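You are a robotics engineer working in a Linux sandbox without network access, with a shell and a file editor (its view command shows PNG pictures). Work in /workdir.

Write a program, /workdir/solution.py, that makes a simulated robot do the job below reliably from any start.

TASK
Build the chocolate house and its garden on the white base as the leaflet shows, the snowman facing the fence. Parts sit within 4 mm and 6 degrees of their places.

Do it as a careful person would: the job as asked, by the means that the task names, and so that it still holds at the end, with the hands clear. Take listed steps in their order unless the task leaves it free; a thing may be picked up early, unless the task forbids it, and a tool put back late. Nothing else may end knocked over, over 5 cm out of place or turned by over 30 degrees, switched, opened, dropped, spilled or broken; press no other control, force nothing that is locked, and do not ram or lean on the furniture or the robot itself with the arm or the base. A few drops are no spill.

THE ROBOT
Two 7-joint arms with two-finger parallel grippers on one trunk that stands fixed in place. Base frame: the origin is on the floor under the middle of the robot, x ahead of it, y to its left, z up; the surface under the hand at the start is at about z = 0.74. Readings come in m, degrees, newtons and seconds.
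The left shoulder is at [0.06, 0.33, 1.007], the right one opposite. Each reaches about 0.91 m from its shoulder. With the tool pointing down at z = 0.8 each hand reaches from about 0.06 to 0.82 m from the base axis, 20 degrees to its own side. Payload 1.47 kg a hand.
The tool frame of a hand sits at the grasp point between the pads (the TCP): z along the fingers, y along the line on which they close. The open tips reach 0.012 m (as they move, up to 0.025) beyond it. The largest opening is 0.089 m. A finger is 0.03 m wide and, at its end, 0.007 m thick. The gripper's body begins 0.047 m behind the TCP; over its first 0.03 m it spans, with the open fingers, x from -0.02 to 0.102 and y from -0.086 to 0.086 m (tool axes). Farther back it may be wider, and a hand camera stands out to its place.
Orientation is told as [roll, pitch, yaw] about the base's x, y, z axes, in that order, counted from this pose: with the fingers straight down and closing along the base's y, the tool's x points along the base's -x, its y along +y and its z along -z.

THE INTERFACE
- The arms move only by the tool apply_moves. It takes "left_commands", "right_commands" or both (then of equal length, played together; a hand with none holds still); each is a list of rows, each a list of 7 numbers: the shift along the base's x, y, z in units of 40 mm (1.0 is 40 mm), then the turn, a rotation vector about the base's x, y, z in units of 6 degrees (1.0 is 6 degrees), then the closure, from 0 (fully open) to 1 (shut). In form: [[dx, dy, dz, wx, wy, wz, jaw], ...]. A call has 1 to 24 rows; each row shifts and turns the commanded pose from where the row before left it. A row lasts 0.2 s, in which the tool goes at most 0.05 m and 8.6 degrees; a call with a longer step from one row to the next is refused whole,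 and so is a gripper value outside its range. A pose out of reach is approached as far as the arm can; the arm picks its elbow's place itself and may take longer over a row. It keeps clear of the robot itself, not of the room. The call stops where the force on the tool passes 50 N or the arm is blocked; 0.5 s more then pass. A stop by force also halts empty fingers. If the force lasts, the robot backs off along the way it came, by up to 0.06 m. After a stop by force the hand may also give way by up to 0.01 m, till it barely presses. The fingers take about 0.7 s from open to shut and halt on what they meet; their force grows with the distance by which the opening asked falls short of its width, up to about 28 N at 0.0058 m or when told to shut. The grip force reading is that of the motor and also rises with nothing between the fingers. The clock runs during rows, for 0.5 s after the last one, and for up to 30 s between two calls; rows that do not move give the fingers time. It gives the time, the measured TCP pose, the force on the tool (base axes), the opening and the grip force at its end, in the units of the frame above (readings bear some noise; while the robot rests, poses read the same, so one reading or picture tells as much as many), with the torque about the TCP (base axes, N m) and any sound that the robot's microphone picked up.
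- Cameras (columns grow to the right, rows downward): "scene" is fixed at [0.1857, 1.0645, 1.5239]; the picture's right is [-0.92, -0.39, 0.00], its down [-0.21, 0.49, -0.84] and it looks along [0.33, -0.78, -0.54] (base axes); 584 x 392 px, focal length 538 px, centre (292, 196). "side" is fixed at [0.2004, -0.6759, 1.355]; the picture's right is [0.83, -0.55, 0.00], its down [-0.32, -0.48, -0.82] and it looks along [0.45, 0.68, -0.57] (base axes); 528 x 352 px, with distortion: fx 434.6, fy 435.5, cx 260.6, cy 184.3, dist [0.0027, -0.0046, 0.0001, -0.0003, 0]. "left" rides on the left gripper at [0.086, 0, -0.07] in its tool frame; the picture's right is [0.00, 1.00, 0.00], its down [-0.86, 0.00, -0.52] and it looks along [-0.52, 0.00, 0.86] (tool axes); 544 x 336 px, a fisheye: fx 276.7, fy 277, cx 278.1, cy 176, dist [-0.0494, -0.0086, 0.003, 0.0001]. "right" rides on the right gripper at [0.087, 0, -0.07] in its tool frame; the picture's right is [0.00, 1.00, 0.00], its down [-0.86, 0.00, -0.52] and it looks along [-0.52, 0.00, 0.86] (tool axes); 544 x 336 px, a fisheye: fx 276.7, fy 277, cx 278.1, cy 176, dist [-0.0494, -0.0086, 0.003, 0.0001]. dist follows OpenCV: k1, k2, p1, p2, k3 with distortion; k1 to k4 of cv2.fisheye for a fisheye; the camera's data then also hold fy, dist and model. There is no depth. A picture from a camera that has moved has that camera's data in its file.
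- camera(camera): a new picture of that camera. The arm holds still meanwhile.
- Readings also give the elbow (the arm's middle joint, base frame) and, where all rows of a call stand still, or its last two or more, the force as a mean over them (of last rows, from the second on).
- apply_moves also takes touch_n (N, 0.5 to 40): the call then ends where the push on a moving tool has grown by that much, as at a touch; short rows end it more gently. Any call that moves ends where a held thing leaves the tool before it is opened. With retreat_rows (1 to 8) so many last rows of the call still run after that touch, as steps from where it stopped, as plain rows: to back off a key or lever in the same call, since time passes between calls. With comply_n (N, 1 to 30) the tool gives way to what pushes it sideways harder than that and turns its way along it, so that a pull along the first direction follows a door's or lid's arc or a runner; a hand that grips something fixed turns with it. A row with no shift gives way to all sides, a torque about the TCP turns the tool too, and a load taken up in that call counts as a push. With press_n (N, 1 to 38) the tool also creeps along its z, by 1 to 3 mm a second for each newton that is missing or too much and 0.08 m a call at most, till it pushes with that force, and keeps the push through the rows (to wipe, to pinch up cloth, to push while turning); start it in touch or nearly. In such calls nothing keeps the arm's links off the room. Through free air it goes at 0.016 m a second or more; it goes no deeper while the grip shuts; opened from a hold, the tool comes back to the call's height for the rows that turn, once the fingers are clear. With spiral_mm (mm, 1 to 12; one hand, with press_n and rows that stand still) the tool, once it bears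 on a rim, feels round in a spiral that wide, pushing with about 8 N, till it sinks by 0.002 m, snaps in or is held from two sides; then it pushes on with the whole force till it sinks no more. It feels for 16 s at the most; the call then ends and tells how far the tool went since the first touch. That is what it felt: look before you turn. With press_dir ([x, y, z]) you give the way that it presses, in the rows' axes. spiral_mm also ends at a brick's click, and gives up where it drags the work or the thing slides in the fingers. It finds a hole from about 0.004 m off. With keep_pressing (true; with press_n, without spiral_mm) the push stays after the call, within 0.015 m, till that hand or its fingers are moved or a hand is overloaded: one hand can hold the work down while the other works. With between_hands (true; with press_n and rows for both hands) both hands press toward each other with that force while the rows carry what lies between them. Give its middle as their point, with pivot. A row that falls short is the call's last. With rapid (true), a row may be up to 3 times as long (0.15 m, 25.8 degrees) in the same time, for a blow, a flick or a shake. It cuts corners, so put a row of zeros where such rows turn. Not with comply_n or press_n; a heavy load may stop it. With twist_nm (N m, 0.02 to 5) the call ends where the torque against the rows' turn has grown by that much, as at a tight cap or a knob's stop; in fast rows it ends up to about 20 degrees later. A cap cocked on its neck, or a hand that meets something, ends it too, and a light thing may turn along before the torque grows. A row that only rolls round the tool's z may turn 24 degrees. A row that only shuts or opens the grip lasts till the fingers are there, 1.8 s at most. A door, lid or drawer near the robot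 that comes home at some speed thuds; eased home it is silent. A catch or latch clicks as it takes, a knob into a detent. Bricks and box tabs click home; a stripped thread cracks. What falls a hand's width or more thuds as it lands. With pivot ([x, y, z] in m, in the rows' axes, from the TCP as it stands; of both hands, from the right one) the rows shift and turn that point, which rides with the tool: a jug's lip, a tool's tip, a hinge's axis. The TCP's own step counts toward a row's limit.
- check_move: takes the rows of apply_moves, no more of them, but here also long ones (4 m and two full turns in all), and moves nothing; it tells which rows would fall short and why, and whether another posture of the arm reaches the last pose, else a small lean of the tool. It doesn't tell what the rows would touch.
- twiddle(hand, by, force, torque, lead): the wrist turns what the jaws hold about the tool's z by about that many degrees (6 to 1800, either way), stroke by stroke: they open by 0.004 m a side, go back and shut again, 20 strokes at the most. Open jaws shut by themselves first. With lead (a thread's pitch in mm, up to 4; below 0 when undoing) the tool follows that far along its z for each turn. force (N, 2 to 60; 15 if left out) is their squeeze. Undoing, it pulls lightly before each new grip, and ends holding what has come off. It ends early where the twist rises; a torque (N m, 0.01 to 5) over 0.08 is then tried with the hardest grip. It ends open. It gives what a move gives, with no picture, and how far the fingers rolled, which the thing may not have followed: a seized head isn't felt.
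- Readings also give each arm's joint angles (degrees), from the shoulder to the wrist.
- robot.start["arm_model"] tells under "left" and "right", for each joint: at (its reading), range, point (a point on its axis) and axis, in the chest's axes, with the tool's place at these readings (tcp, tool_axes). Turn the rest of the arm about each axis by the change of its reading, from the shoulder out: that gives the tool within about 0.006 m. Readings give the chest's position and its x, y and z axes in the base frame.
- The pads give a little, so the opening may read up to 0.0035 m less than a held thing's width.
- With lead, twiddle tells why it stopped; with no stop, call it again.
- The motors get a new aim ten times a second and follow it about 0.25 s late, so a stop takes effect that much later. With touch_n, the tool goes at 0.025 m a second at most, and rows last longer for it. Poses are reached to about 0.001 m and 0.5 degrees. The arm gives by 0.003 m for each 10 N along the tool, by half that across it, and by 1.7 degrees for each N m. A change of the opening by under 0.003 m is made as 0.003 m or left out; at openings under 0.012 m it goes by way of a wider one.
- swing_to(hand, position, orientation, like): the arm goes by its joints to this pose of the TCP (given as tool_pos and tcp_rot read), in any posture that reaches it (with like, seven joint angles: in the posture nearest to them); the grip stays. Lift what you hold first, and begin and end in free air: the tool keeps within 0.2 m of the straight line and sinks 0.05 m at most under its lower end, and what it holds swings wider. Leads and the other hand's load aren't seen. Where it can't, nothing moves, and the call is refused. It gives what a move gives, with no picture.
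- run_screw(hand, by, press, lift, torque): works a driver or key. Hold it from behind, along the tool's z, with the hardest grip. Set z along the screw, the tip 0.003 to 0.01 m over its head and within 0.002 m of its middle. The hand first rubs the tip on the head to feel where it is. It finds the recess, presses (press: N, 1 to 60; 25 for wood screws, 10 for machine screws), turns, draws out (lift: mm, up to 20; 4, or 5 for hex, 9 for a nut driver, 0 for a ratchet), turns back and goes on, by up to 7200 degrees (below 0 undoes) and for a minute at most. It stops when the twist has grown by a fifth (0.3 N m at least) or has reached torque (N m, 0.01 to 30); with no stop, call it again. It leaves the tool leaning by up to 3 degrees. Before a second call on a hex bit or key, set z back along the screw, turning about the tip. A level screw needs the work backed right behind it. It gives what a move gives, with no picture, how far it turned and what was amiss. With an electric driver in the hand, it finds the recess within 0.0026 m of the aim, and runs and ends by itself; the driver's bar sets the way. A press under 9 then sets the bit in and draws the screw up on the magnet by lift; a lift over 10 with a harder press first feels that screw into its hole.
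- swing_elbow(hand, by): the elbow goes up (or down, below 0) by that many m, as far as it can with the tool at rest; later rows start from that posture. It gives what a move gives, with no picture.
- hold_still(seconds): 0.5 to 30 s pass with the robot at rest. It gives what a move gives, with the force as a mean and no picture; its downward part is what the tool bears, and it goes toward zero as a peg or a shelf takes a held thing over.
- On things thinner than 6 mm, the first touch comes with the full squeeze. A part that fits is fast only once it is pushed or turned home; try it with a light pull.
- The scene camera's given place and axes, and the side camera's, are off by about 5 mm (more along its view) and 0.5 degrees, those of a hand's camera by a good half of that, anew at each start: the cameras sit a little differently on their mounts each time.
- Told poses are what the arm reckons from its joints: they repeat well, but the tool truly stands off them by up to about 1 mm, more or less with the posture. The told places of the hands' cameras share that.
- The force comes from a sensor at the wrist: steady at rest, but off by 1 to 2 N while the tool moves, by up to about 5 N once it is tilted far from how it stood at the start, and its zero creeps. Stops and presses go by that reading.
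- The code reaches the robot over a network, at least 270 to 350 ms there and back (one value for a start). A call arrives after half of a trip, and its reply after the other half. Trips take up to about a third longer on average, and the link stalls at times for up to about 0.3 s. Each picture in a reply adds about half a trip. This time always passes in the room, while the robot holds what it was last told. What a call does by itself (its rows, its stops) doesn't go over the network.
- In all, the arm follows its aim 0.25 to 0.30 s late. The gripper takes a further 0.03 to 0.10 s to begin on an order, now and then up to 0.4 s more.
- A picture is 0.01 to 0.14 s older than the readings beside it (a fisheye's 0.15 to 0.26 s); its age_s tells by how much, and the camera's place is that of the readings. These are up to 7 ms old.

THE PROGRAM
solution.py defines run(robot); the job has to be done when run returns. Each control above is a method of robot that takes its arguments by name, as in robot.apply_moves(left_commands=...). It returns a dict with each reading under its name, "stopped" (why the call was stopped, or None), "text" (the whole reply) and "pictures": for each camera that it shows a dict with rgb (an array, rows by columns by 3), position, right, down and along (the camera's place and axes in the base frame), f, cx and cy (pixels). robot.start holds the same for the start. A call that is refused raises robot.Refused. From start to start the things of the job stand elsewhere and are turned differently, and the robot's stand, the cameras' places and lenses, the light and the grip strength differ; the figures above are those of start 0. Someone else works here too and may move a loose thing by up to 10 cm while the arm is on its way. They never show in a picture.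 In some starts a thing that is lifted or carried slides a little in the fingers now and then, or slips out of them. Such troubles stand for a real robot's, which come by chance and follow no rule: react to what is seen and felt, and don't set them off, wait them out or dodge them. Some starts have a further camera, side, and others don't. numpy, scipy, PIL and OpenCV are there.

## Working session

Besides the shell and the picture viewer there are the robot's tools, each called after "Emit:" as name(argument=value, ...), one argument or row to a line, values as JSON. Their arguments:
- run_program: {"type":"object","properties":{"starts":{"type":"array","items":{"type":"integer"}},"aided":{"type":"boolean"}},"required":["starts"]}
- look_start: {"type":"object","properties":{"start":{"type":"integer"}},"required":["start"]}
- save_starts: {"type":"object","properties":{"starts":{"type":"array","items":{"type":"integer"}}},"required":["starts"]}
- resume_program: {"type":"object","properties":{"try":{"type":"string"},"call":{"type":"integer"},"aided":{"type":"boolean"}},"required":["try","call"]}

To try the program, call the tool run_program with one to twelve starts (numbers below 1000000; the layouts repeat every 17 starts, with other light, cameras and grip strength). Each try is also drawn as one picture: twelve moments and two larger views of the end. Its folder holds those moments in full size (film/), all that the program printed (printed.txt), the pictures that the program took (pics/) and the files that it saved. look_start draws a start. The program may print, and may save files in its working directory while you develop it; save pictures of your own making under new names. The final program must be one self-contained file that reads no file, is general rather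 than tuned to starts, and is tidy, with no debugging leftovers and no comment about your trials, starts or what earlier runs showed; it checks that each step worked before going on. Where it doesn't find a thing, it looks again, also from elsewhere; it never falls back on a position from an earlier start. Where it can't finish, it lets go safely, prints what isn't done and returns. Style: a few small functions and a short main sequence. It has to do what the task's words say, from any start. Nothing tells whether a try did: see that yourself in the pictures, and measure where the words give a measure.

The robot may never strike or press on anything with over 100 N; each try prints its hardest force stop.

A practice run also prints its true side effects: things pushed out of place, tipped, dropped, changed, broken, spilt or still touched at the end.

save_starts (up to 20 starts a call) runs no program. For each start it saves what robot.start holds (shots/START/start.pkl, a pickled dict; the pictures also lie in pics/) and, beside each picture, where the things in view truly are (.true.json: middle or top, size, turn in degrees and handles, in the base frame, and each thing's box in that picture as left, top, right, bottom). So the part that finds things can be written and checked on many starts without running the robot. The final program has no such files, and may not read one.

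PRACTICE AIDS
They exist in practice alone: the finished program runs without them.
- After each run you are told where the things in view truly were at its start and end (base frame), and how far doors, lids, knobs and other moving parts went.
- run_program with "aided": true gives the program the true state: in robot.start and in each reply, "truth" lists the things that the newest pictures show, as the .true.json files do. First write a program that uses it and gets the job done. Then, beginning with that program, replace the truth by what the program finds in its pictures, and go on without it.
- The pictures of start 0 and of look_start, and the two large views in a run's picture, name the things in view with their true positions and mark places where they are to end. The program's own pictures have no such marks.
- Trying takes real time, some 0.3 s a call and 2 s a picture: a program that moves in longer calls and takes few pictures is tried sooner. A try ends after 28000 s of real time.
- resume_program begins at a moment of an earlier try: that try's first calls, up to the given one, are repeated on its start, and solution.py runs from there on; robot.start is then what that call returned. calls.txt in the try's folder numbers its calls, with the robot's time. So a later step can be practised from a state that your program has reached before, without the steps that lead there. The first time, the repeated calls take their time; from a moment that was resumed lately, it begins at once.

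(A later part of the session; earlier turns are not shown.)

```bash
cd /workdir; cat src/d_arm.py src/e_parts.py
```

```text
# ---------------------------------------------------------------- the arms

FULL_OPENING = 88.9
CLEAR_HEIGHT, TRAVEL_HEIGHT = 900.0, 1000.0


class Chain:
    """An arm's kinematics, for postures with the elbow up."""

    def __init__(self, start, side):
        model, chest = start["arm_model"][side], np.array(start["chest axes"])
        origin = 1000 * np.array(start["chest position"])
        self.at, self.limits = np.array(model["at"]), np.array(model["range"])
        self.points = 1000 * np.array(model["point"]) @ chest + origin
        self.axes = unit(np.array(model["axis"]) @ chest)
        self.tool = shift(*1000 * np.array(model["tcp"]) @ chest + origin)
        self.tool[:3, :3] = Rotation.from_matrix((np.array(model["tool_axes"]) @ chest).T).as_matrix()
        self.shoulder = self.points[0]

    def forward(self, joints):
        """The tool's pose and each joint's point and axis, for a stack of postures."""
        pose, points, axes = np.tile(np.eye(4), (len(joints), 1, 1)), [], []
        for point, axis, angles in zip(self.points, self.axes, (joints - self.at).T):
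            points.append(pose[:, :3] @ np.r_[point, 1])
            axes.append(pose[:, :3, :3] @ axis)
            link = np.tile(np.eye(4), (len(joints), 1, 1))
            link[:, :3, :3] = Rotation.from_rotvec(angles[:, None] * axis, degrees=True).as_matrix()
            link[:, :3, 3] = point - link[:, :3, :3] @ point
            pose = pose @ link
        return pose @ self.tool, np.stack(points, 1), np.stack(axes, 1)

    def solve(self, goals):
        """Joint angles for a stack of tool poses, and the strain of each: 0 at ease, 1 or more out of reach."""
        goals = np.array(goals)
        wrist = goals[:, :3, 3] - 200 * goals[:, :3, 2] - self.shoulder
        joints = np.tile([0.0, 10, 0, 95, 0, 70, 0], (len(goals), 1))
        joints[:, 0] = np.degrees(np.arctan2(wrist[:, 1], wrist[:, 0])) * np.sign(self.axes[0, 2])
        for step in range(30):
            pose, points, axes = self.forward(joints)
            spin = Rotation.from_matrix(goals[:, :3, :3] @ pose[:, :3, :3].transpose(0, 2, 1)).as_rotvec()
            error = np.c_[goals[:, :3, 3] - pose[:, :3, 3], 250 * spin]
            slopes = np.concatenate([np.cross(axes, pose[:, None, :3, 3] - points), 250 * axes], axis=2)
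            slopes[:, slice(0, 6) if step < 3 else 2] = 0
            change = np.linalg.solve(slopes @ slopes.transpose(0, 2, 1) + 300 * np.eye(7), slopes @ error[..., None])
            joints += np.degrees(change[..., 0]).clip(-(60 if step < 3 else 20), 60 if step < 3 else 20)
        joints = (joints + 180) % 360 - 180
        room = np.minimum(joints - self.limits[:, 0], self.limits[:, 1] - joints).min(1)
        stretch = norm(points[:, 5] - self.shoulder, axis=1)
        trunk = np.clip(points[:, 5], *np.sort([self.shoulder * (1, 0, 1), self.shoulder * (1, -1, 1)], axis=0))
        strain = np.max([(stretch - 570) / 78, (330 - stretch) / 70, (25 - room) / 20, (40 - abs(joints[:, 5])) / 25,
                         (280 - norm(points[:, 5] - trunk, axis=1)) / 70, norm(error, axis=1) - 1], axis=0)
        return joints, strain.clip(0)


class Arm:
    """One arm with its gripper and camera."""

    def __init__(self, robot, side):
        self.robot, self.side, self.chain = robot, side, Chain(robot.start, side)
        self.sign = 1 if side == "left" else -1
        self.bias, self.part, self.hold = np.zeros(6), None, None
        self.read(robot.start)
        self.opening = min(self.width, FULL_OPENING)
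        mount = inv(self.pose) @ told_camera(robot.start["pictures"][side])
        self.told_mount = self.mount = (shift(mount[0, 3], 0, mount[2, 3]) @ turn("y", np.degrees(np.arcsin(mount[0, 2])))
                                        @ turn("z", 90))

    def read(self, reply):
        self.reading = shift(*1000 * np.array(reply[self.side + "_tool_pos"]))
        self.reading[:3, :3] = Rotation.from_euler("xyz", reply[self.side + "_tcp_rot"], degrees=True).as_matrix()
        self.pose = stepped(self.reading @ DOWN, self.bias)
        self.width = 1000 * reply[self.side + "_gripper_width"]
        if self.part and "left the tool" in (reply["stopped"] or ""):
            raise Lost(self.release())
        return reply["stopped"]

    def release(self):
        """Let go of the part, and return it."""
        part, self.part = self.part, None
        part.put_on(None)
        self.draw_back(self.hold.release)
        return part

    def draw_back(self, opening):
        self.grip(opening)
        self.line(self.pose @ shift(0, 0, -45), stride=10)

    def play(self, steps, **options):
        """Play shifts and turns; return why the robot stopped early, if it did."""
        jaw = float(np.clip(1 - self.opening / FULL_OPENING, 0, 1))
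        rows = [[*map(float, np.array(step) / (40, 40, 40, 6, 6, 6)), jaw] for step in steps]
        for first in range(0, len(rows), 24):
            reply = self.robot.apply_moves(**{self.side + "_commands": rows[first:first + 24]}, **options)
            if self.read(reply):
                return reply["stopped"]
        return None

    def line(self, *goals, stride=40.0, **options):
        """Go straight from pose to pose, by stride mm a row at most, and settle."""
        steps = []
        for start, goal in zip((self.pose, *goals), goals):
            step = gap(start, goal)
            count = int(max(norm(step[:3]) / stride, norm(step[3:]) / 7)) + 1
            steps += [step / count] * count + [np.zeros(6)]
        return self.play(steps + [np.zeros(6)], **options)

    def nudge(self, goal):
        """Make a small correction as part of a larger move, since the arm ignores steps that are too fine."""
        askew = norm(gap(self.pose, goal)[5]) > 0.18 or norm(gap(self.pose, goal)[3:]) > 0.7
        self.line(stepped(goal, [0, 0, 4, 0, 0, 1.5 * askew]), goal, touch_n=7)

    def grip(self, opening):
        self.opening = opening
        self.play([np.zeros(6)])

    def grips(self, width):
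        """Whether the fingers bear on something that wide, once they have come to rest."""
        for _ in range(4):
            before = self.width
            self.read(self.robot.hold_still(seconds=0.5))
            if abs(self.width - before) < 0.3:
                break
        return abs(self.width - width) < 3

    def reaches(self, poses):
        return self.chain.solve(poses)[1] < 1

    def aloft(self, pose):
        """The nearest pose at travelling height that is easy to reach."""
        inward = unit((self.chain.shoulder - pose[:3, 3]) * (1, 1, 0))
        poses = [shift(*back * inward) @ raised(pose, TRAVEL_HEIGHT) for back in range(0, 161, 20)]
        return poses[(self.chain.solve(poses)[1] + 0.05 * np.arange(len(poses))).argmin()]

    def swing(self, goal):
        """Go by the joints, with the elbow up; False if the robot finds no way."""
        turned_by = Rotation.from_matrix((goal @ DOWN)[:3, :3]).as_euler("xyz", degrees=True)
        try:
            self.read(self.robot.swing_to(hand=self.side, position=(goal[:3, 3] / 1000).tolist(),
                                          orientation=turned_by.tolist(), like=self.chain.solve([goal])[0][0].tolist()))
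        except self.robot.Refused:
            return False
        return True

    def cross(self, goal, splits=3):
        """Swing to a pose at travelling height, in shorter legs where one would dip or is refused."""
        way = self.chain.forward(np.linspace(*self.chain.solve([self.pose, goal])[0], 9))[0]
        if (way[:, 2, 3].min() > TRAVEL_HEIGHT - 35 or not splits) and self.swing(goal):
            return
        if not splits:
            raise Trouble(f"the {self.side} arm finds no way")
        self.cross(self.aloft(way[4]), splits - 1)
        self.cross(goal, splits - 1)

    def travel(self, goal):
        """Go straight up, across at travelling height and straight down to a pose in free air."""
        if self.pose[2, 3] < TRAVEL_HEIGHT - 10:
            self.line(raised(self.pose, CLEAR_HEIGHT), self.aloft(self.pose))
        self.cross(self.aloft(goal))
        stopped = None
        for pose, options in ((raised(goal, CLEAR_HEIGHT), {}), (goal, {"stride": 10, "touch_n": 10})):
            if norm(gap(self.pose, pose)) > 3 and not stopped:
                stopped = self.line(pose, **options)
        if norm(gap(self.pose, goal)) > 6:
            raise Trouble(f"the {self.side} arm fell short: {stopped}")

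    def park(self):
        pose = tool_pose((280, 500 * self.sign, 1060), 0)
        if norm(gap(self.pose, pose)) > 10:
            self.travel(pose)

    def look(self):
        """Take a picture. Its camera's place tells the tool's pose more finely than the readings do."""
        picture = self.robot.camera(camera=self.side)["pictures"][self.side]
        self.pose = told_camera(picture) @ inv(self.told_mount)
        self.bias = gap(self.reading @ DOWN, self.pose)
        return View(picture, self.pose @ self.mount, Thing("hand", hand_shape(round(self.width)), self.pose))


def raised(pose, height):
    return shift(0, 0, max(0, height - pose[2, 3])) @ pose


def tool_pose(place, yaw, lean=0.0):
    """The tool at a place with its camera toward yaw, leaning toward the camera's side."""
    return shift(*place) @ turn("z", yaw) @ turn("y", lean) @ turn("x", 180)


def feel_height(arm, base):
    """The height of the base's top, by a light touch."""
    outward = unit((base.pose[:3, 3] - arm.chain.shoulder) * (1, 1, 0))
    tool = tool_pose(base.pose[:3, 3] - 40 * outward + (0, 0, fingertip(arm.opening)), bearing(outward) - 45 * arm.sign)
    arm.travel(shift(0, 0, 15) @ tool)
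    for _ in range(6):
        before = arm.pose[2, 3]
        touched = arm.line(shift(0, 0, -15) @ tool, stride=0.7, touch_n=4)
        if touched and before - arm.pose[2, 3] < 1:
            return before - fingertip(arm.width)
    raise Trouble("the base can't be felt")


def calibrate(arm, base):
    """Find how the camera truly sits on the hand, from looks at the base from all round. Returns those looks."""
    outward = (base.pose[:3, 3] - arm.chain.shoulder) * (1, 1, 0)
    above = base.pose[:3, 3] + (0, 0, 130) - unit(outward) * max(0, norm(outward) - 620)
    poses = [tool_pose(above, bearing(outward) + yaw) for yaw in (-135, -45, 45, 135)]
    poses += [tool_pose(above + (0, 0, 10) - 70 * unit(outward), bearing(outward) + yaw, lean)
              for yaw, lean in ((150, 12), (0, -35))]
    looks = []
    for pose in itertools.compress(poses, arm.reaches(poses)):
        arm.travel(pose)
        view, seen = arm.look(), base.at(base.pose)
        fit(seen, [view], [], (14, 14, 8, 0, 0, 3))
        share = fit(seen, [view], [], (2, 2, 2, 1, 1, 1))
        if share < 0.3:
            raise Lost(base)
        if share > 0.6:
            points = view.outline(seen, [])[0][::3]
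            looks.append((view, carry(inv(seen.pose), points), view.pixels(points)))
    if len(looks) < 4:
        raise Lost(base)

    def misses(guess):
        for view, _, _ in looks:
            view.camera = view.hand.pose @ arm.mount @ twist(guess[:6])
        pose = base.pose @ shift(*guess[6:8]) @ turn("z", guess[8])
        return np.concatenate([(view.pixels(carry(pose, points)) - pixels).ravel() for view, points, pixels in looks]
                              + [guess[:6] * (0.3, 0.3, 0.3, 3, 3, 3)])

    best = least_squares(misses, np.zeros(9), loss="soft_l1", f_scale=0.7).x
    if np.percentile(abs(misses(best)), 90) > 1.5:
        raise Lost(base)
    arm.mount = arm.mount @ twist(best[:6])
    base.pose = base.pose @ shift(*best[6:8]) @ turn("z", best[8])
    return [view for view, _, _ in looks]


# ---------------------------------------------------------------- the parts, their seats and how they are held

HALF_FINGER = 15.5


class Hold:
    """A way to hold a part: the fingertips' place on it, the hand's yaw and lean, and the width between the pads."""

    def __init__(self, place, yaw, lean, width, frame=np.eye(4), effort=0.0):
        self.pose = frame @ tool_pose(place, yaw, lean) @ shift(0, 0, -fingertip(width))
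        self.width, self.effort = width, effort + 0.6 * abs(sine(lean))
        self.opening, self.release = (min(width + room, FULL_OPENING) for room in (14, 7))


class Kind:
    """A kind of part.

    fallen: further holds, for a part that is not upright. tilts: how such a part may be laid on the table.
    turns: the turns about its own z axis that leave it the same. face: finds which way it faces.
    soft: it must not be squeezed. depth: how deep it goes into its seat.
    slant: how far it comes in sideways for each mm down. slide: how far it is slid home along its x axis.
    slots: where on the boards it may wait to be taken anew."""

    def __init__(self, name, shape, seats, holds, fallen=(), tilts=(turn("x", 90),), turns=(0, 180), face=lambda *_: True,
                 soft=False, depth=SOCKET, slant=0.0, slide=0.0, slots=()):
        self.name, self.shape, self.seats, self.holds, self.face = name, shape, seats, holds, face
        self.fallen = [hold for hold in fallen
                       if Thing("hand", hand_shape(hold.width + 4), hold.pose).distance(Thing(name, shape)) > 0]
        self.turns, self.slots, self.tilts = [turn("z", angle) for angle in turns], slots, tilts
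        self.soft, self.depth, self.slant, self.slide = soft, depth, np.r_[0, slant, 1], slide


class Part(Thing):
    def __init__(self, kind, pose, carrier=None):
        super().__init__(kind.name, kind.shape, pose, carrier)
        self.kind, self.seat, self.origin, self.setbacks = kind, None, None, collections.Counter()

    @property
    def holds(self):
        return self.kind.holds + ([] if self.upright else self.kind.fallen)

    def match(self, views, things, spans, slid=0.0):
        """How well a copy of it, slid down so far, can be fitted to some views, and at which pose."""
        copy = Thing(self.name, ICING if self.shape is ROOF and self.upright else self.shape, self.pose @ shift(0, 0, -slid))
        return fit(copy, views, [thing for thing in things if thing is not self], spans), copy.pose


def around(height, width, reach=15, leans=(0, 12, -12, 24, -24), **options):
    """Holds with the fingertips reaching so far beyond a point on the part's axis."""
    return [Hold((-reach * sine(lean), 0, height - reach * sine(90 + lean)), 0, lean, width, **options) for lean in leans]


def down_to(height, width, leans, yaws=(0,), reach=0):
    """Holds with the fingertips' lowest corners at that height."""
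    return [Hold(carry(turn("z", yaw), np.array([-reach * sine(lean), 0, height + HALF_FINGER * abs(sine(lean))])),
                 yaw, lean, width) for yaw in yaws for lean in leans]


def pinches(*pairs, reach=2.5):
    """Holds on a part that lies on its side, between two points (x, z, x, z) of its outline.

    A leaning hand takes it with the fingertips' corners, which reach so far beyond those points."""
    holds = []
    for first, second in np.reshape(pairs, (-1, 2, 2)):
        x, z = (first + second) / 2
        frame = shift(x, 0, z) @ turn("y", -bearing(second - first)) @ turn("x", -90)
        for yaw, lean in itertools.product((90, 270), (0, 20, -20, 34, -34, 44, -44, 52, -52)):
            along = np.sign(lean) * (6 * sine(90 + 2 * lean) - HALF_FINGER * sine(90 + lean))
            place = carry(turn("z", yaw), np.array([along, 0, HALF_FINGER * abs(sine(lean)) - reach]))
            holds.append(Hold(place, yaw, lean, norm(second - first), frame, 1.5))
    return holds


def sockets(*places, yaw=0):
    return [shift(x, y, -SOCKET) @ turn("z", yaw) for x, y in places]


ANY_TURN = range(0, 360, 15)
RIDGE = shift(0, 22, 100 - SOCKET)
GABLE_SEATS, STICK_SEATS = sockets((0, 68.5), (0, -24.5)), sockets((-26, -74), (26, -74))
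FENCE_SEATS = sockets((-80, -74), (80, -74))
LONG_SLOTS = [(RACK, slot) for slot in sockets((0, 84), (0, 42))]
SHORT_SLOTS = LONG_SLOTS + [(BASE, slot) for slot in FENCE_SEATS]

GABLES = Kind("gable", GABLE, GABLE_SEATS, around(80, 7),
              pinches(*[np.multiply(pair, (side, 1, side, 1)) for side in (1, -1)
                        for pair in ((61.1, 62.8, 65.1, 59.8), (50, 0, 61.2, 62.9))]),
              slots=LONG_SLOTS + [(BASE, slot) for slot in GABLE_SEATS])
WALLS = Kind("side wall", WALL, sockets((-46.5, 22), (46.5, 22), yaw=90), around(54, 7, leans=(0, 10, -10)),
             pinches(*[(-40.5, z, 40.5, z) for z in (38, 20)], *[(x, 0, x, 61) for x in (0, -20, 20)]),
             face=face_wall, slots=LONG_SLOTS)
DOORS = Kind("door", DOOR, sockets((0, -34.5)),
             [Hold((0, 4.3 - 15 * sine(90 + lean), 25 - 15 * sine(lean)), -90, lean, 28) for lean in (10, 15, 20)],
             pinches((-14, 36, 14, 36), (-14, 15, 14, 15), (0, 0, 0, 56), (-14, 0, 4, 55.4), (14, 0, -4, 55.4)),
             slant=-0.2, slots=SHORT_SLOTS)
ROOFS = Kind("roof", ROOF, [RIDGE @ turn("z", yaw) @ turn("y", SLOPE) @ shift(36.3, 0, -3.7) for yaw in (0, 180)],
             down_to(12.7, 24, (0, 12, -12, 24, -24, 36, -36), (0, 180), 16),
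             [hold for side in (-90, 90) for yaw in (-90, 90) for hold in
              around(34, 7, 12, (0,), frame=shift(0, 0, 7.2) @ turn("y", side) @ turn("z", yaw), effort=5)],
             tilts=(turn("y", -40), turn("y", 40)), turns=(0,), face=face_roof, slide=5.5)
WAFERS = Kind("wafer", WAFER, [RIDGE @ shift(0, 0, 3.2) @ turn("z", 90)],
              down_to(2.5, 12.05, (0, 7, -7, 14, -14, 28, -28)), tilts=(), face=face_wafer, soft=True)
TREES = Kind("tree", TREE, sockets((-101, 45), (101, 45)), around(64, 7),
             pinches((-19, 42, 19, 42), (-25, 18, 25, 18), (-13.5, 63, 13.5, 63), (-9, 8, 9, 8),
                     *[np.multiply(pair, (side, 1, side, 1)) for side in (1, -1)
                       for pair in ((25, 18, -19, 42), (25, 18, -13.5, 63), (9, 0, -13.5, 63))]), slots=SHORT_SLOTS)
BODIES = Kind("snowman's body", BODY, [shift(97, -25, -9.5)], around(23, 33, 9, (0, 12, -12, 20, -20)),
              [hold for roll in (0, 35, -35) for hold in
               around(0, 33, 7, range(-168, 169, 24), frame=shift(0, 0, 23) @ turn("x", roll), effort=1.5)],
              tilts=(turn("x", 60),), turns=ANY_TURN, face=face_body, soft=True, depth=9.5)
HEADS = Kind("snowman's head", HEAD, [shift(97, -25, 21.3) @ turn("z", 180)], down_to(31, 15, (0, 12, -12, 22, -22), ANY_TURN),
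             pinches((-12, 31, 12, 31), (-12, 22, 12, 22), reach=10.5), turns=(0,), face=face_head, soft=True, depth=8)
STICKS = Kind("candy stick", STICK, STICK_SEATS, around(50, 10),
              pinches((-5, 38, 5, 38), (-5, 15, 5, 15), (-5, 52, 5, 52), (0, 0, 0, 60), reach=4),
              turns=ANY_TURN, face=face_stick, slots=[(BASE, slot) for slot in STICK_SEATS])
FENCES = Kind("fence", FENCE, FENCE_SEATS, around(24, 7, 8, (0, 10, -10)) + around(35, 7, 8, (0, 10, -10, 20, -20), effort=1),
              pinches((-35, 31, 35, 31), (-35, 15, 35, 15), *[(x, 0, x, 40) for x in (0, -28, 28)]), slots=SHORT_SLOTS)

LEAFLET = [GABLES, WALLS, DOORS, ROOFS, WAFERS, TREES, BODIES, HEADS, STICKS, FENCES]
ON_RACK = [(DOORS, 0, -84), (WALLS, 0, -42), (WALLS, 0, 0), (GABLES, 0, 42), (GABLES, 0, 84)]
ON_TRAY = [(TREES, -47, 77), (TREES, 47, 77), (FENCES, -47, 33), (FENCES, 47, 33), (STICKS, -72, -19), (STICKS, -26, -19)]
```

```bash
cd /workdir; cat src/f_scene.py src/g_plan.py
```

```text
# ---------------------------------------------------------------- the table and what is on it

Guess = collections.namedtuple("Guess", "merit share purity state place views")
LOOKING_OPENING = 21.0
CLEAR, PRESENT = 0.55, 0.42


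class Scene:
    """Both arms, and what is known of the things on the table."""

    def __init__(self, robot):
        self.arms = [Arm(robot, side) for side in ("left", "right")]
        self.table, self.back = 740.0, 650.0
        self.base = Thing("base", BASE, shift(0, 0, self.table + BOARD))
        self.things = [self.base]

    def explore(self):
        """Find the base, calibrate the cameras on it and then find all the rest."""
        self.find(self.base, [arm.look() for arm in self.arms], clear=0.3)
        views = []
        for arm in self.free_arms(self.base.middle):
            views += self.tune(arm, feel=not views) + self.survey(arm)
        rack, tray = (Thing(*board, shift(0, 0, self.table + BOARD)) for board in (("rack", RACK), ("tray", TRAY)))
        for board, load in ((rack, ON_RACK), (tray, ON_TRAY)):
            self.things += [board] + [Part(kind, shift(x, y, -SOCKET), board) for kind, x, y in load]
            self.find(board, views)
        self.things.append(Part(WAFERS, shift(0, -77.3, 0), tray))
        for kind in (ROOFS, ROOFS, BODIES, HEADS):
            self.things.append(Part(kind, shift(0, 0, self.table)))
            self.find(self.things[-1], views)

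    def tune(self, arm, feel):
        """Calibrate an arm's camera on the base, if asked after feeling its height. Returns the looks that it took."""
        arm.opening = LOOKING_OPENING
        for _ in range(4):
            with contextlib.suppress(Trouble):
                self.use(arm)
                if feel:
                    self.table = feel_height(arm, self.base) - BOARD
                    self.base.pose[2, 3] = self.table + BOARD
                return calibrate(arm, self.base)
            self.find(self.base, self.survey(arm), clear=0.3)
        raise Trouble(f"the {arm.side} camera can't be calibrated")

    def parts(self, kind):
        return [thing for thing in self.things if thing.shape is kind.shape]

    @property
    def boards(self):
        return [thing for thing in self.things if not isinstance(thing, Part)]

    def slots(self, kind):
        return [(board, slot) for shape, slot in kind.slots for board in self.boards if board.shape is shape]

    def group(self, thing):
        """A thing together with the parts that stand on it, if it is the rack or the tray."""
        return [thing] + [part for part in self.things if part.carrier is thing is not self.base]

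    def bounds(self):
        """The table, and the space behind the farthest thing, where the leaflet stands."""
        return [Thing("table", BEYOND, shift(0, 0, self.table)),
                Thing("leaflet", BEYOND, shift(self.back + 15, 0, self.table) @ turn("y", -75))]

    def free_arms(self, place):
        return sorted([arm for arm in self.arms if not arm.part], key=lambda arm: norm(arm.chain.shoulder - place))

    def use(self, arm):
        for other in self.arms:
            if other is not arm:
                other.park()

    def survey(self, arm, further=0.0):
        """Pictures of an arm's half of the table."""
        self.use(arm)
        views = []
        for x, y, yaw, lean in ((480, 280, 180, -12), (610, 130, 180, -10), (590, 330, 0, -35), (510, 60, -25, -25)):
            arm.travel(arm.aloft(tool_pose((x + further, y * arm.sign, TRAVEL_HEIGHT), (yaw + further / 2) * arm.sign, lean)))
            views.append(arm.look())
        return views

    def look_at(self, arm, place, yaws):
        """A close view of a place, with the camera on about one of these sides."""
        above = np.r_[place[:2], self.table + 155]
        inward = unit((arm.chain.shoulder - above) * (1, 1, 0))
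        options = np.array(list(itertools.product(yaws, (0, -30, 30, -80, 80), (0, -20, 15), (0, 40, 80, 130), (0, 50))))
        poses = np.array([tool_pose(above + back * inward + (0, 0, up), yaw + off, lean) for yaw, off, lean, back, up in options])
        sight = inv(poses @ arm.mount) @ np.r_[place[:2], min(place[2], above[2] - 80), 1]
        across, down = np.degrees(np.arctan2(sight[:, :2].T, sight[:, 2]))
        costs = abs(options) @ (0, 1 / 40, 1 / 40, 1 / 80, 1 / 50) + (across / 35) ** 4 + ((down + 10) / 15) ** 4
        strain = arm.chain.solve(poses)[1]
        ranked, obstacles = np.argsort(costs + 3 * strain ** 4), self.things + self.bounds()
        free = (pose for pose in poses[ranked[strain[ranked] < 1][:60]] if crowding([pose], arm.opening, obstacles) < 0.1)
        self.use(arm)
        arm.travel(next(free, arm.aloft(poses[ranked[0]])))
        return arm.look()

    def look_round(self, place):
        """Close views of a place from three sides."""
        arm = self.free_arms(place)[0]
        arm.opening = LOOKING_OPENING
        return [self.look_at(arm, place, [bearing(place - arm.chain.shoulder) + yaw]) for yaw in (-60, 60, 180)]

    def find(self, thing, views, fallen=False, clear=CLEAR):
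        """Find a thing anywhere on the table. Till it is clear, look closer at the best guess, or from elsewhere."""
        visited, last = [thing.middle] * fallen, thing.state
        for attempt in range(9):
            guesses = sorted(self.guesses(thing, views, fallen), key=lambda guess: -guess.merit)
            afar = [guess for guess in guesses if all(norm((guess.place - place)[:2]) > 45 for place in visited)]
            best = guesses[0] if guesses else None
            if best and best.share > clear - 0.015 * attempt and best.purity > 0.4 and not (fallen and afar and best is afar[0]):
                return self.adopt(thing, best)
            thing.state = last
            if afar and (attempt % 3 < 2 or afar[0].share > clear):
                visited.append(afar[0].place)
                views = views[-16:] + self.look_round(afar[0].place)
            else:
                views = [view for arm in self.free_arms(thing.middle) for view in self.survey(arm, (0, 40, -50)[attempt // 3])]
        raise Trouble(f"the {thing.name} is nowhere to be seen")

    def leads(self, thing, search, fallen):
        """States from which to fit a thing: where it was, where it may have dropped in, and where its colours show."""
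        states, flip = [thing.state], thing.shape.spin(turn("x" if fallen else "z", 180))
        tilts, levels = ([np.eye(4), *thing.kind.tilts], (0, 0, BOARD - SOCKET, BOARD, BOARD)) if fallen else ([np.eye(4)], [0])
        seeds = search.seeds(tilts, levels, 6000)
        poses = [*search.climb(seeds, np.array([1, 1, 0, 0, 0, 1]))]
        if fallen:
            sockets = self.slots(thing.kind) + [(self.base, seat) for seat in thing.kind.seats]
            states += [thing.origin or thing.state] + [(board, slot, True) for board, slot in sockets]
            askew = posed(0, Rotation.random(200, 0).as_rotvec(True))
            poses += [*search.climb(np.r_[seeds, search.seeds(askew, levels, 12000)], 1)]
        flips = [np.eye(4), flip][:1 + (fallen or thing in self.boards)]
        return states + [(None, pose @ flip, not fallen) for pose in poses for flip in flips]

    def guesses(self, thing, views, fallen):
        """Where a thing may be, by its colours and its outline. It must rest on something, and not lie in another part."""
        traced, load = self.group(thing), [other for other in self.things if thing in (other, other.carrier)]
        known = [other for other in self.things if other not in load] + self.bounds()[:1]
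        search = Search(thing, load, views, known, self.table)
        for thing.state in self.leads(thing, search, fallen):
            if search.scores(thing.pose[None])[1] < 0.2 or thing.middle[0] > WORKSPACE[..., 0].max():
                continue
            best = sorted(views, key=lambda view: -len(view.outline(traced[-1], self.things)[0])
                          / norm(view.camera[:3, 3] - thing.middle) ** 2)[:3]
            share = fit(thing, best, self.things, thing.spans(6 if fallen else 12), traced)
            if fallen and share > 0.2:
                faced = thing.kind.face(thing, best, self.things) or thing.kind is HEADS
                share = fit(thing, best, self.things, thing.spans(2)) * faced
                self.settle(thing)
            (score,), (purity,) = search.scores(thing.pose[None])
            if (share > 0.2 and score > 0 and min(map(thing.distance, known)) < 6
                    and not (isinstance(thing, Part) and any(map(thing.sinks_into, known)))):
                yield Guess(score * share ** 2 * (1 + 0.15 * thing.level), share, purity, thing.state, thing.middle, best)

    def adopt(self, thing, guess):
        thing.state = guess.state
        if isinstance(thing, Part):
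            thing.kind.face(thing, guess.views, self.things)
        self.back = max(self.back, carry(thing.pose, thing.shape.points)[:, 0].max())

    def settle(self, thing):
        """Level the model of a fallen thing where it is nearly level, and then let it down onto what bears it."""
        if thing.upright:
            return
        if thing.shape.axis:
            _, first, second = np.roll(thing.pose[2, :3], -"xyz".index(thing.shape.axis))
            thing.pose = thing.pose @ thing.shape.spin(turn(thing.shape.axis, bearing((second, -first))))
        up = thing.pose[2, :3]
        level = unit(up * (abs(up) > sine(3.5)))
        thing.pose = thing.pose @ thing.shape.spin(twist(np.r_[0, 0, 0, np.degrees(np.cross(level, up))]))
        thing.upright = level[2] > 0.9999
        rises = self.table + np.array([0, BOARD - SOCKET, BOARD]) - carry(thing.pose, thing.shape.corners)[:, 2].min()
        if thing.level and abs(rises).min() < 2.5:
            thing.pose = shift(0, 0, min(rises, key=abs)) @ thing.pose

    def find_again(self, thing):
        """Find a thing that has been moved, or has fallen. If it stood on a board, that may have been moved."""
        views, root = self.look_round(thing.middle), thing.carrier or thing
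        if root in self.boards:
            with contextlib.suppress(Trouble):
                seen = root.at(root.pose)
                if fit(seen, views, [other for other in self.things if other is not root], root.spans(12)) > 0.7:
                    root.pose = seen.pose
                else:
                    self.find(root, views)
                    views = self.look_round(thing.middle)
                return self.measure(thing, views, 2)
            thing.put_on(None)
        self.find(thing, views, fallen=isinstance(thing, Part))

    def measure(self, thing, views, doubt):
        """Fit a thing, and the board under it, to close views."""
        root = thing.carrier or thing
        before = root.state, thing.state
        fit(root, views, self.things, root.spans(doubt), self.group(root))
        share = fit(root, views, self.things, root.spans(1).clip((1, 1, 1, 0, 0, 0)), self.group(root))
        if thing is not root:
            share = fit(thing, views, self.things, thing.spans(1) * (1, 1, 1, 2, 2, 2))
        if share < PRESENT:
            root.state, thing.state = before
            raise Lost(thing)
        self.settle(thing)


# ---------------------------------------------------------------- choosing a hand and a hold

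Move = collections.namedtuple("Move", "cost part arm hold start_turn carrier seat final")
NO_MOVE = Move(np.inf, *[None] * 7)


def crowding(tools, opening, obstacles):
    """A cost for the hand coming near things at these poses; infinite if it would run into one."""
    hands = [Thing("hand", hand_shape(opening), tool) for tool in tools]
    cost = 0.0
    for thing in obstacles:
        if thing.shape is BEYOND or norm(thing.middle[:2] - tools[0][:2, 3]) < 300:
            room = min(hand.distance(thing) for hand in hands)
            if room < -0.5:
                return np.inf
            cost += max(0.0, 1 - room / 10) ** 2 + 3 * max(0.0, 0.8 - room)
    return cost


def efforts(arm, tools, possible):
    """How hard it is for an arm to work at each of an array of tool poses, and to rise from there."""
    costs = np.full(possible.shape, np.inf)
    if possible.any():
        strain = np.maximum(*[arm.chain.solve(shift(0, 0, rise) @ tools[possible])[1] for rise in (0, 60)])
        costs[possible] = np.where(strain < 0.95, 2 * strain ** 2 + 1.5 * (1 + tools[possible][:, 2, 2]), np.inf)
    return costs


class Stand:
    """A pose at which a part is taken or set down, and the cost of working there by each arm, hold and turn."""

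    def __init__(self, scene, part, carrier, local, toll=0.0, final=False):
        self.carrier, self.local, self.toll, self.final, self.checked = carrier, local, toll, final, set()
        self.obstacles = scene.bounds() + [thing for thing in scene.things if thing is not part]
        self.holds, pose = part.holds, carrier.pose @ local if carrier else local
        self.tools = np.array([pose @ np.array(part.kind.turns) @ hold.pose for hold in self.holds])
        lowest = np.array([(tools[:, 2] @ np.c_[corners, np.ones(len(corners))].T).min(1) for tools, corners in
                           zip(self.tools, [hand_shape(hold.opening).corners for hold in self.holds])])
        possible = (self.tools[..., 2, 2] < -0.35) & (lowest > scene.table - 0.5)
        self.costs = np.array([efforts(arm, self.tools, possible) for arm in scene.arms])
        if final:
            self.costs[:, len(part.kind.holds):] += np.inf if part.kind is HEADS else 0
            self.costs += 0.15 * (1 + self.tools[..., :3, 0] @ unit(scene.base.middle - pose[:3, 3]))

    def confirm(self, arm, hold):
        """Count the crowding at the best turn for an arm and a hold; tell whether that had been done already."""
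        spin = self.costs[arm, hold].argmin()
        if (hold, spin) in self.checked:
            return True
        tool, opening = self.tools[hold, spin], self.holds[hold].release if self.final else self.holds[hold].opening
        way = [tool, tool @ shift(0, 0, -35), shift(0, 0, 60) @ tool]
        self.costs[:, hold, spin] += crowding(way, opening, self.obstacles)
        self.checked.add((hold, spin))
        return False


def first_stand(scene, part):
    """Where a part is now. If it is held, that arm and hold are the only choice."""
    stand = Stand(scene, part, None, part.pose)
    for number, arm in enumerate(scene.arms):
        if arm.part is part:
            stand.costs[:] = np.inf
            stand.costs[number, part.holds.index(arm.hold), 0] = 0.01
            stand.checked.add((part.holds.index(arm.hold), 0))
    return stand


def route(scene, part, stands):
    """The first move on the cheapest way from the first stand to the last. Crowding is counted only where it matters."""
    holds = part.holds
    extras = np.array([[[stand.toll + hold.effort + part.setbacks[arm, hold, bool(stand.carrier)] for hold in holds]
                        for arm in scene.arms] for stand in stands])
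    while True:
        costs = np.array([stand.costs.min(2) for stand in stands])
        legs = (costs[:, None] + (costs + extras)[None]).reshape(len(stands), len(stands), -1)
        totals, onward = dijkstra(legs.min(2).T, indices=len(stands) - 1, return_predecessors=True)
        if totals[0] > 40:
            return NO_MOVE
        path = [0]
        while onward[path[-1]] >= 0:
            path.append(onward[path[-1]])
        grips = [(a, b, divmod(legs[a, b].argmin(), len(holds))) for a, b in zip(path, path[1:])]
        if all(stands[end].confirm(*grip) for a, b, grip in grips for end in (a, b)):
            (arm, hold), goal = grips[0][2], stands[path[1]]
            taken, left = (part.kind.turns[stand.costs[arm, hold].argmin()] for stand in (stands[0], goal))
            return Move(totals[0], part, scene.arms[arm], holds[hold], taken, goal.carrier, goal.local @ left, goal.final)


def clear_spots(scene, part):
    """The roomiest patches of the table within easy reach."""
    spots = np.array([(x, y, scene.table) for x in range(340, 661, 40) for y in range(-300, 301, 40)])
    others = np.concatenate([carry(thing.pose, thing.shape.points[::3]) for thing in scene.things if thing is not part])
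    room = np.array([min(120, norm(others[:, :2] - spot[:2], axis=1).min()) - 0.1 * norm(spot[:2] - (470, 0))
                     - 1000 * any(board.distance(part.at(shift(*spot))) < 15 for board in scene.boards) for spot in spots])
    return [shift(*spots[index]) for index in spread_out(spots / 4, room, 3, 1)]


def laid(part, tilt):
    """The pose of a part that lies over the origin, tilted so."""
    return shift(*-carry(tilt, part.shape.middle)[:2], -carry(tilt, part.shape.corners)[:, 2].min()) @ tilt


def rests(scene, part, seat=None):
    """Stands at which a part may wait to be taken anew: free slots, and the table."""
    kind, spots = part.kind, clear_spots(scene, part)
    places = [(board, slot, 2) for board, slot in scene.slots(kind) if slot is not seat]
    places += [(None, spot @ turn("z", yaw), 4 if kind.slots else 2)
               for spot in spots for yaw in range(0, 360 // len(kind.turns), 45)]
    if not part.upright:
        places += [(None, spot @ turn("z", yaw) @ laid(part, tilt), 5)
                   for spot in spots for yaw in range(0, 360, 45) for tilt in kind.tilts]
    return [Stand(scene, part, carrier, local, toll) for carrier, local, toll in places
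            if all(part.at(carrier.pose @ local if carrier else local).distance(other) > 1
                   for other in scene.things if other not in (part, carrier))]


def vacant(scene, kind):
    return [seat for seat in kind.seats if not any(part.seat is seat for part in scene.parts(kind))]


def ends(scene, part, seat):
    return [first_stand(scene, part), Stand(scene, part, scene.base, seat, final=True)]


def plan(scene, part, seat):
    """The next move for a part: straight to its seat, or to a rest on the way there."""
    start, goal = ends(scene, part, seat)
    move = route(scene, part, [start, goal])
    return move if move.cost < 4 else route(scene, part, [start, *rests(scene, part, seat), goal])


def way_out(scene, part):
    """The level shift that gives a fallen part the most room, without running it into anything."""
    others = [thing for thing in scene.things + scene.bounds()[1:] if thing is not part]

    def rooms(step):
        return np.array([part.at(shift(*step) @ shift(0, 0, 2) @ part.pose).distance(other) for other in others])

    def cost(step):
        blocked = any((rooms(share * step) < np.minimum(rooms(0 * step), 1) - 1).any() for share in (0.25, 0.5, 1))
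        return 100 * blocked + ((1 - rooms(step) / 30) ** 2).sum() + norm((part.middle + step)[:2] - (480, 0)) / 1000

    return min((np.array([x, y, 0]) for length in (25, 50) for x, y in circle(0, 0, length, 12)), key=cost)


def finger_on(scene, part, step):
    """The arm and the tool pose that best put the shut fingertips on top of a part, to drag it by a step."""
    obstacles = scene.bounds() + [thing for thing in scene.things if thing is not part]
    options = []
    for x, y in [(0, 0)] + circle(0, 0, 18, 6):
        above = part.middle + (x, y, 100)
        drop = part.entry(above, np.array([[0.0, 0.0, -1.0]]))[0]
        for arm, yaw, lean in itertools.product(scene.arms, range(0, 360, 45), (0, 25, -25) if drop < np.inf else ()):
            tool = tool_pose(above - (0, 0, drop - HALF_FINGER * abs(sine(lean))), yaw, lean) @ shift(0, 0, -fingertip(0))
            options.append((np.hypot(x, y) / 18 + abs(lean) / 25, arm, tool))
    ranked = sorted(options, key=lambda option: option[0] + 2 * option[1].chain.solve([option[2]])[1][0] ** 2)
    for _, arm, tool in ranked:
        way = [tool, shift(*step) @ tool, shift(0, 0, 40) @ tool]
        if arm.reaches(way).all() and crowding(way, 0, obstacles) < 2:
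            return arm, tool
    raise Trouble(f"no hand can get at the {part.name}")


def choose(scene, kind):
    """The vacant seat that is hardest to fill, and the spare part that suits it best."""
    spare = [part for part in scene.parts(kind) if part.seat is None]
    options = [min(((route(scene, part, ends(scene, part, seat)).cost, part, seat) for part in spare),
                   key=lambda option: option[0]) for seat in vacant(scene, kind)]
    return max(options, key=lambda option: option[0])[1:]
```

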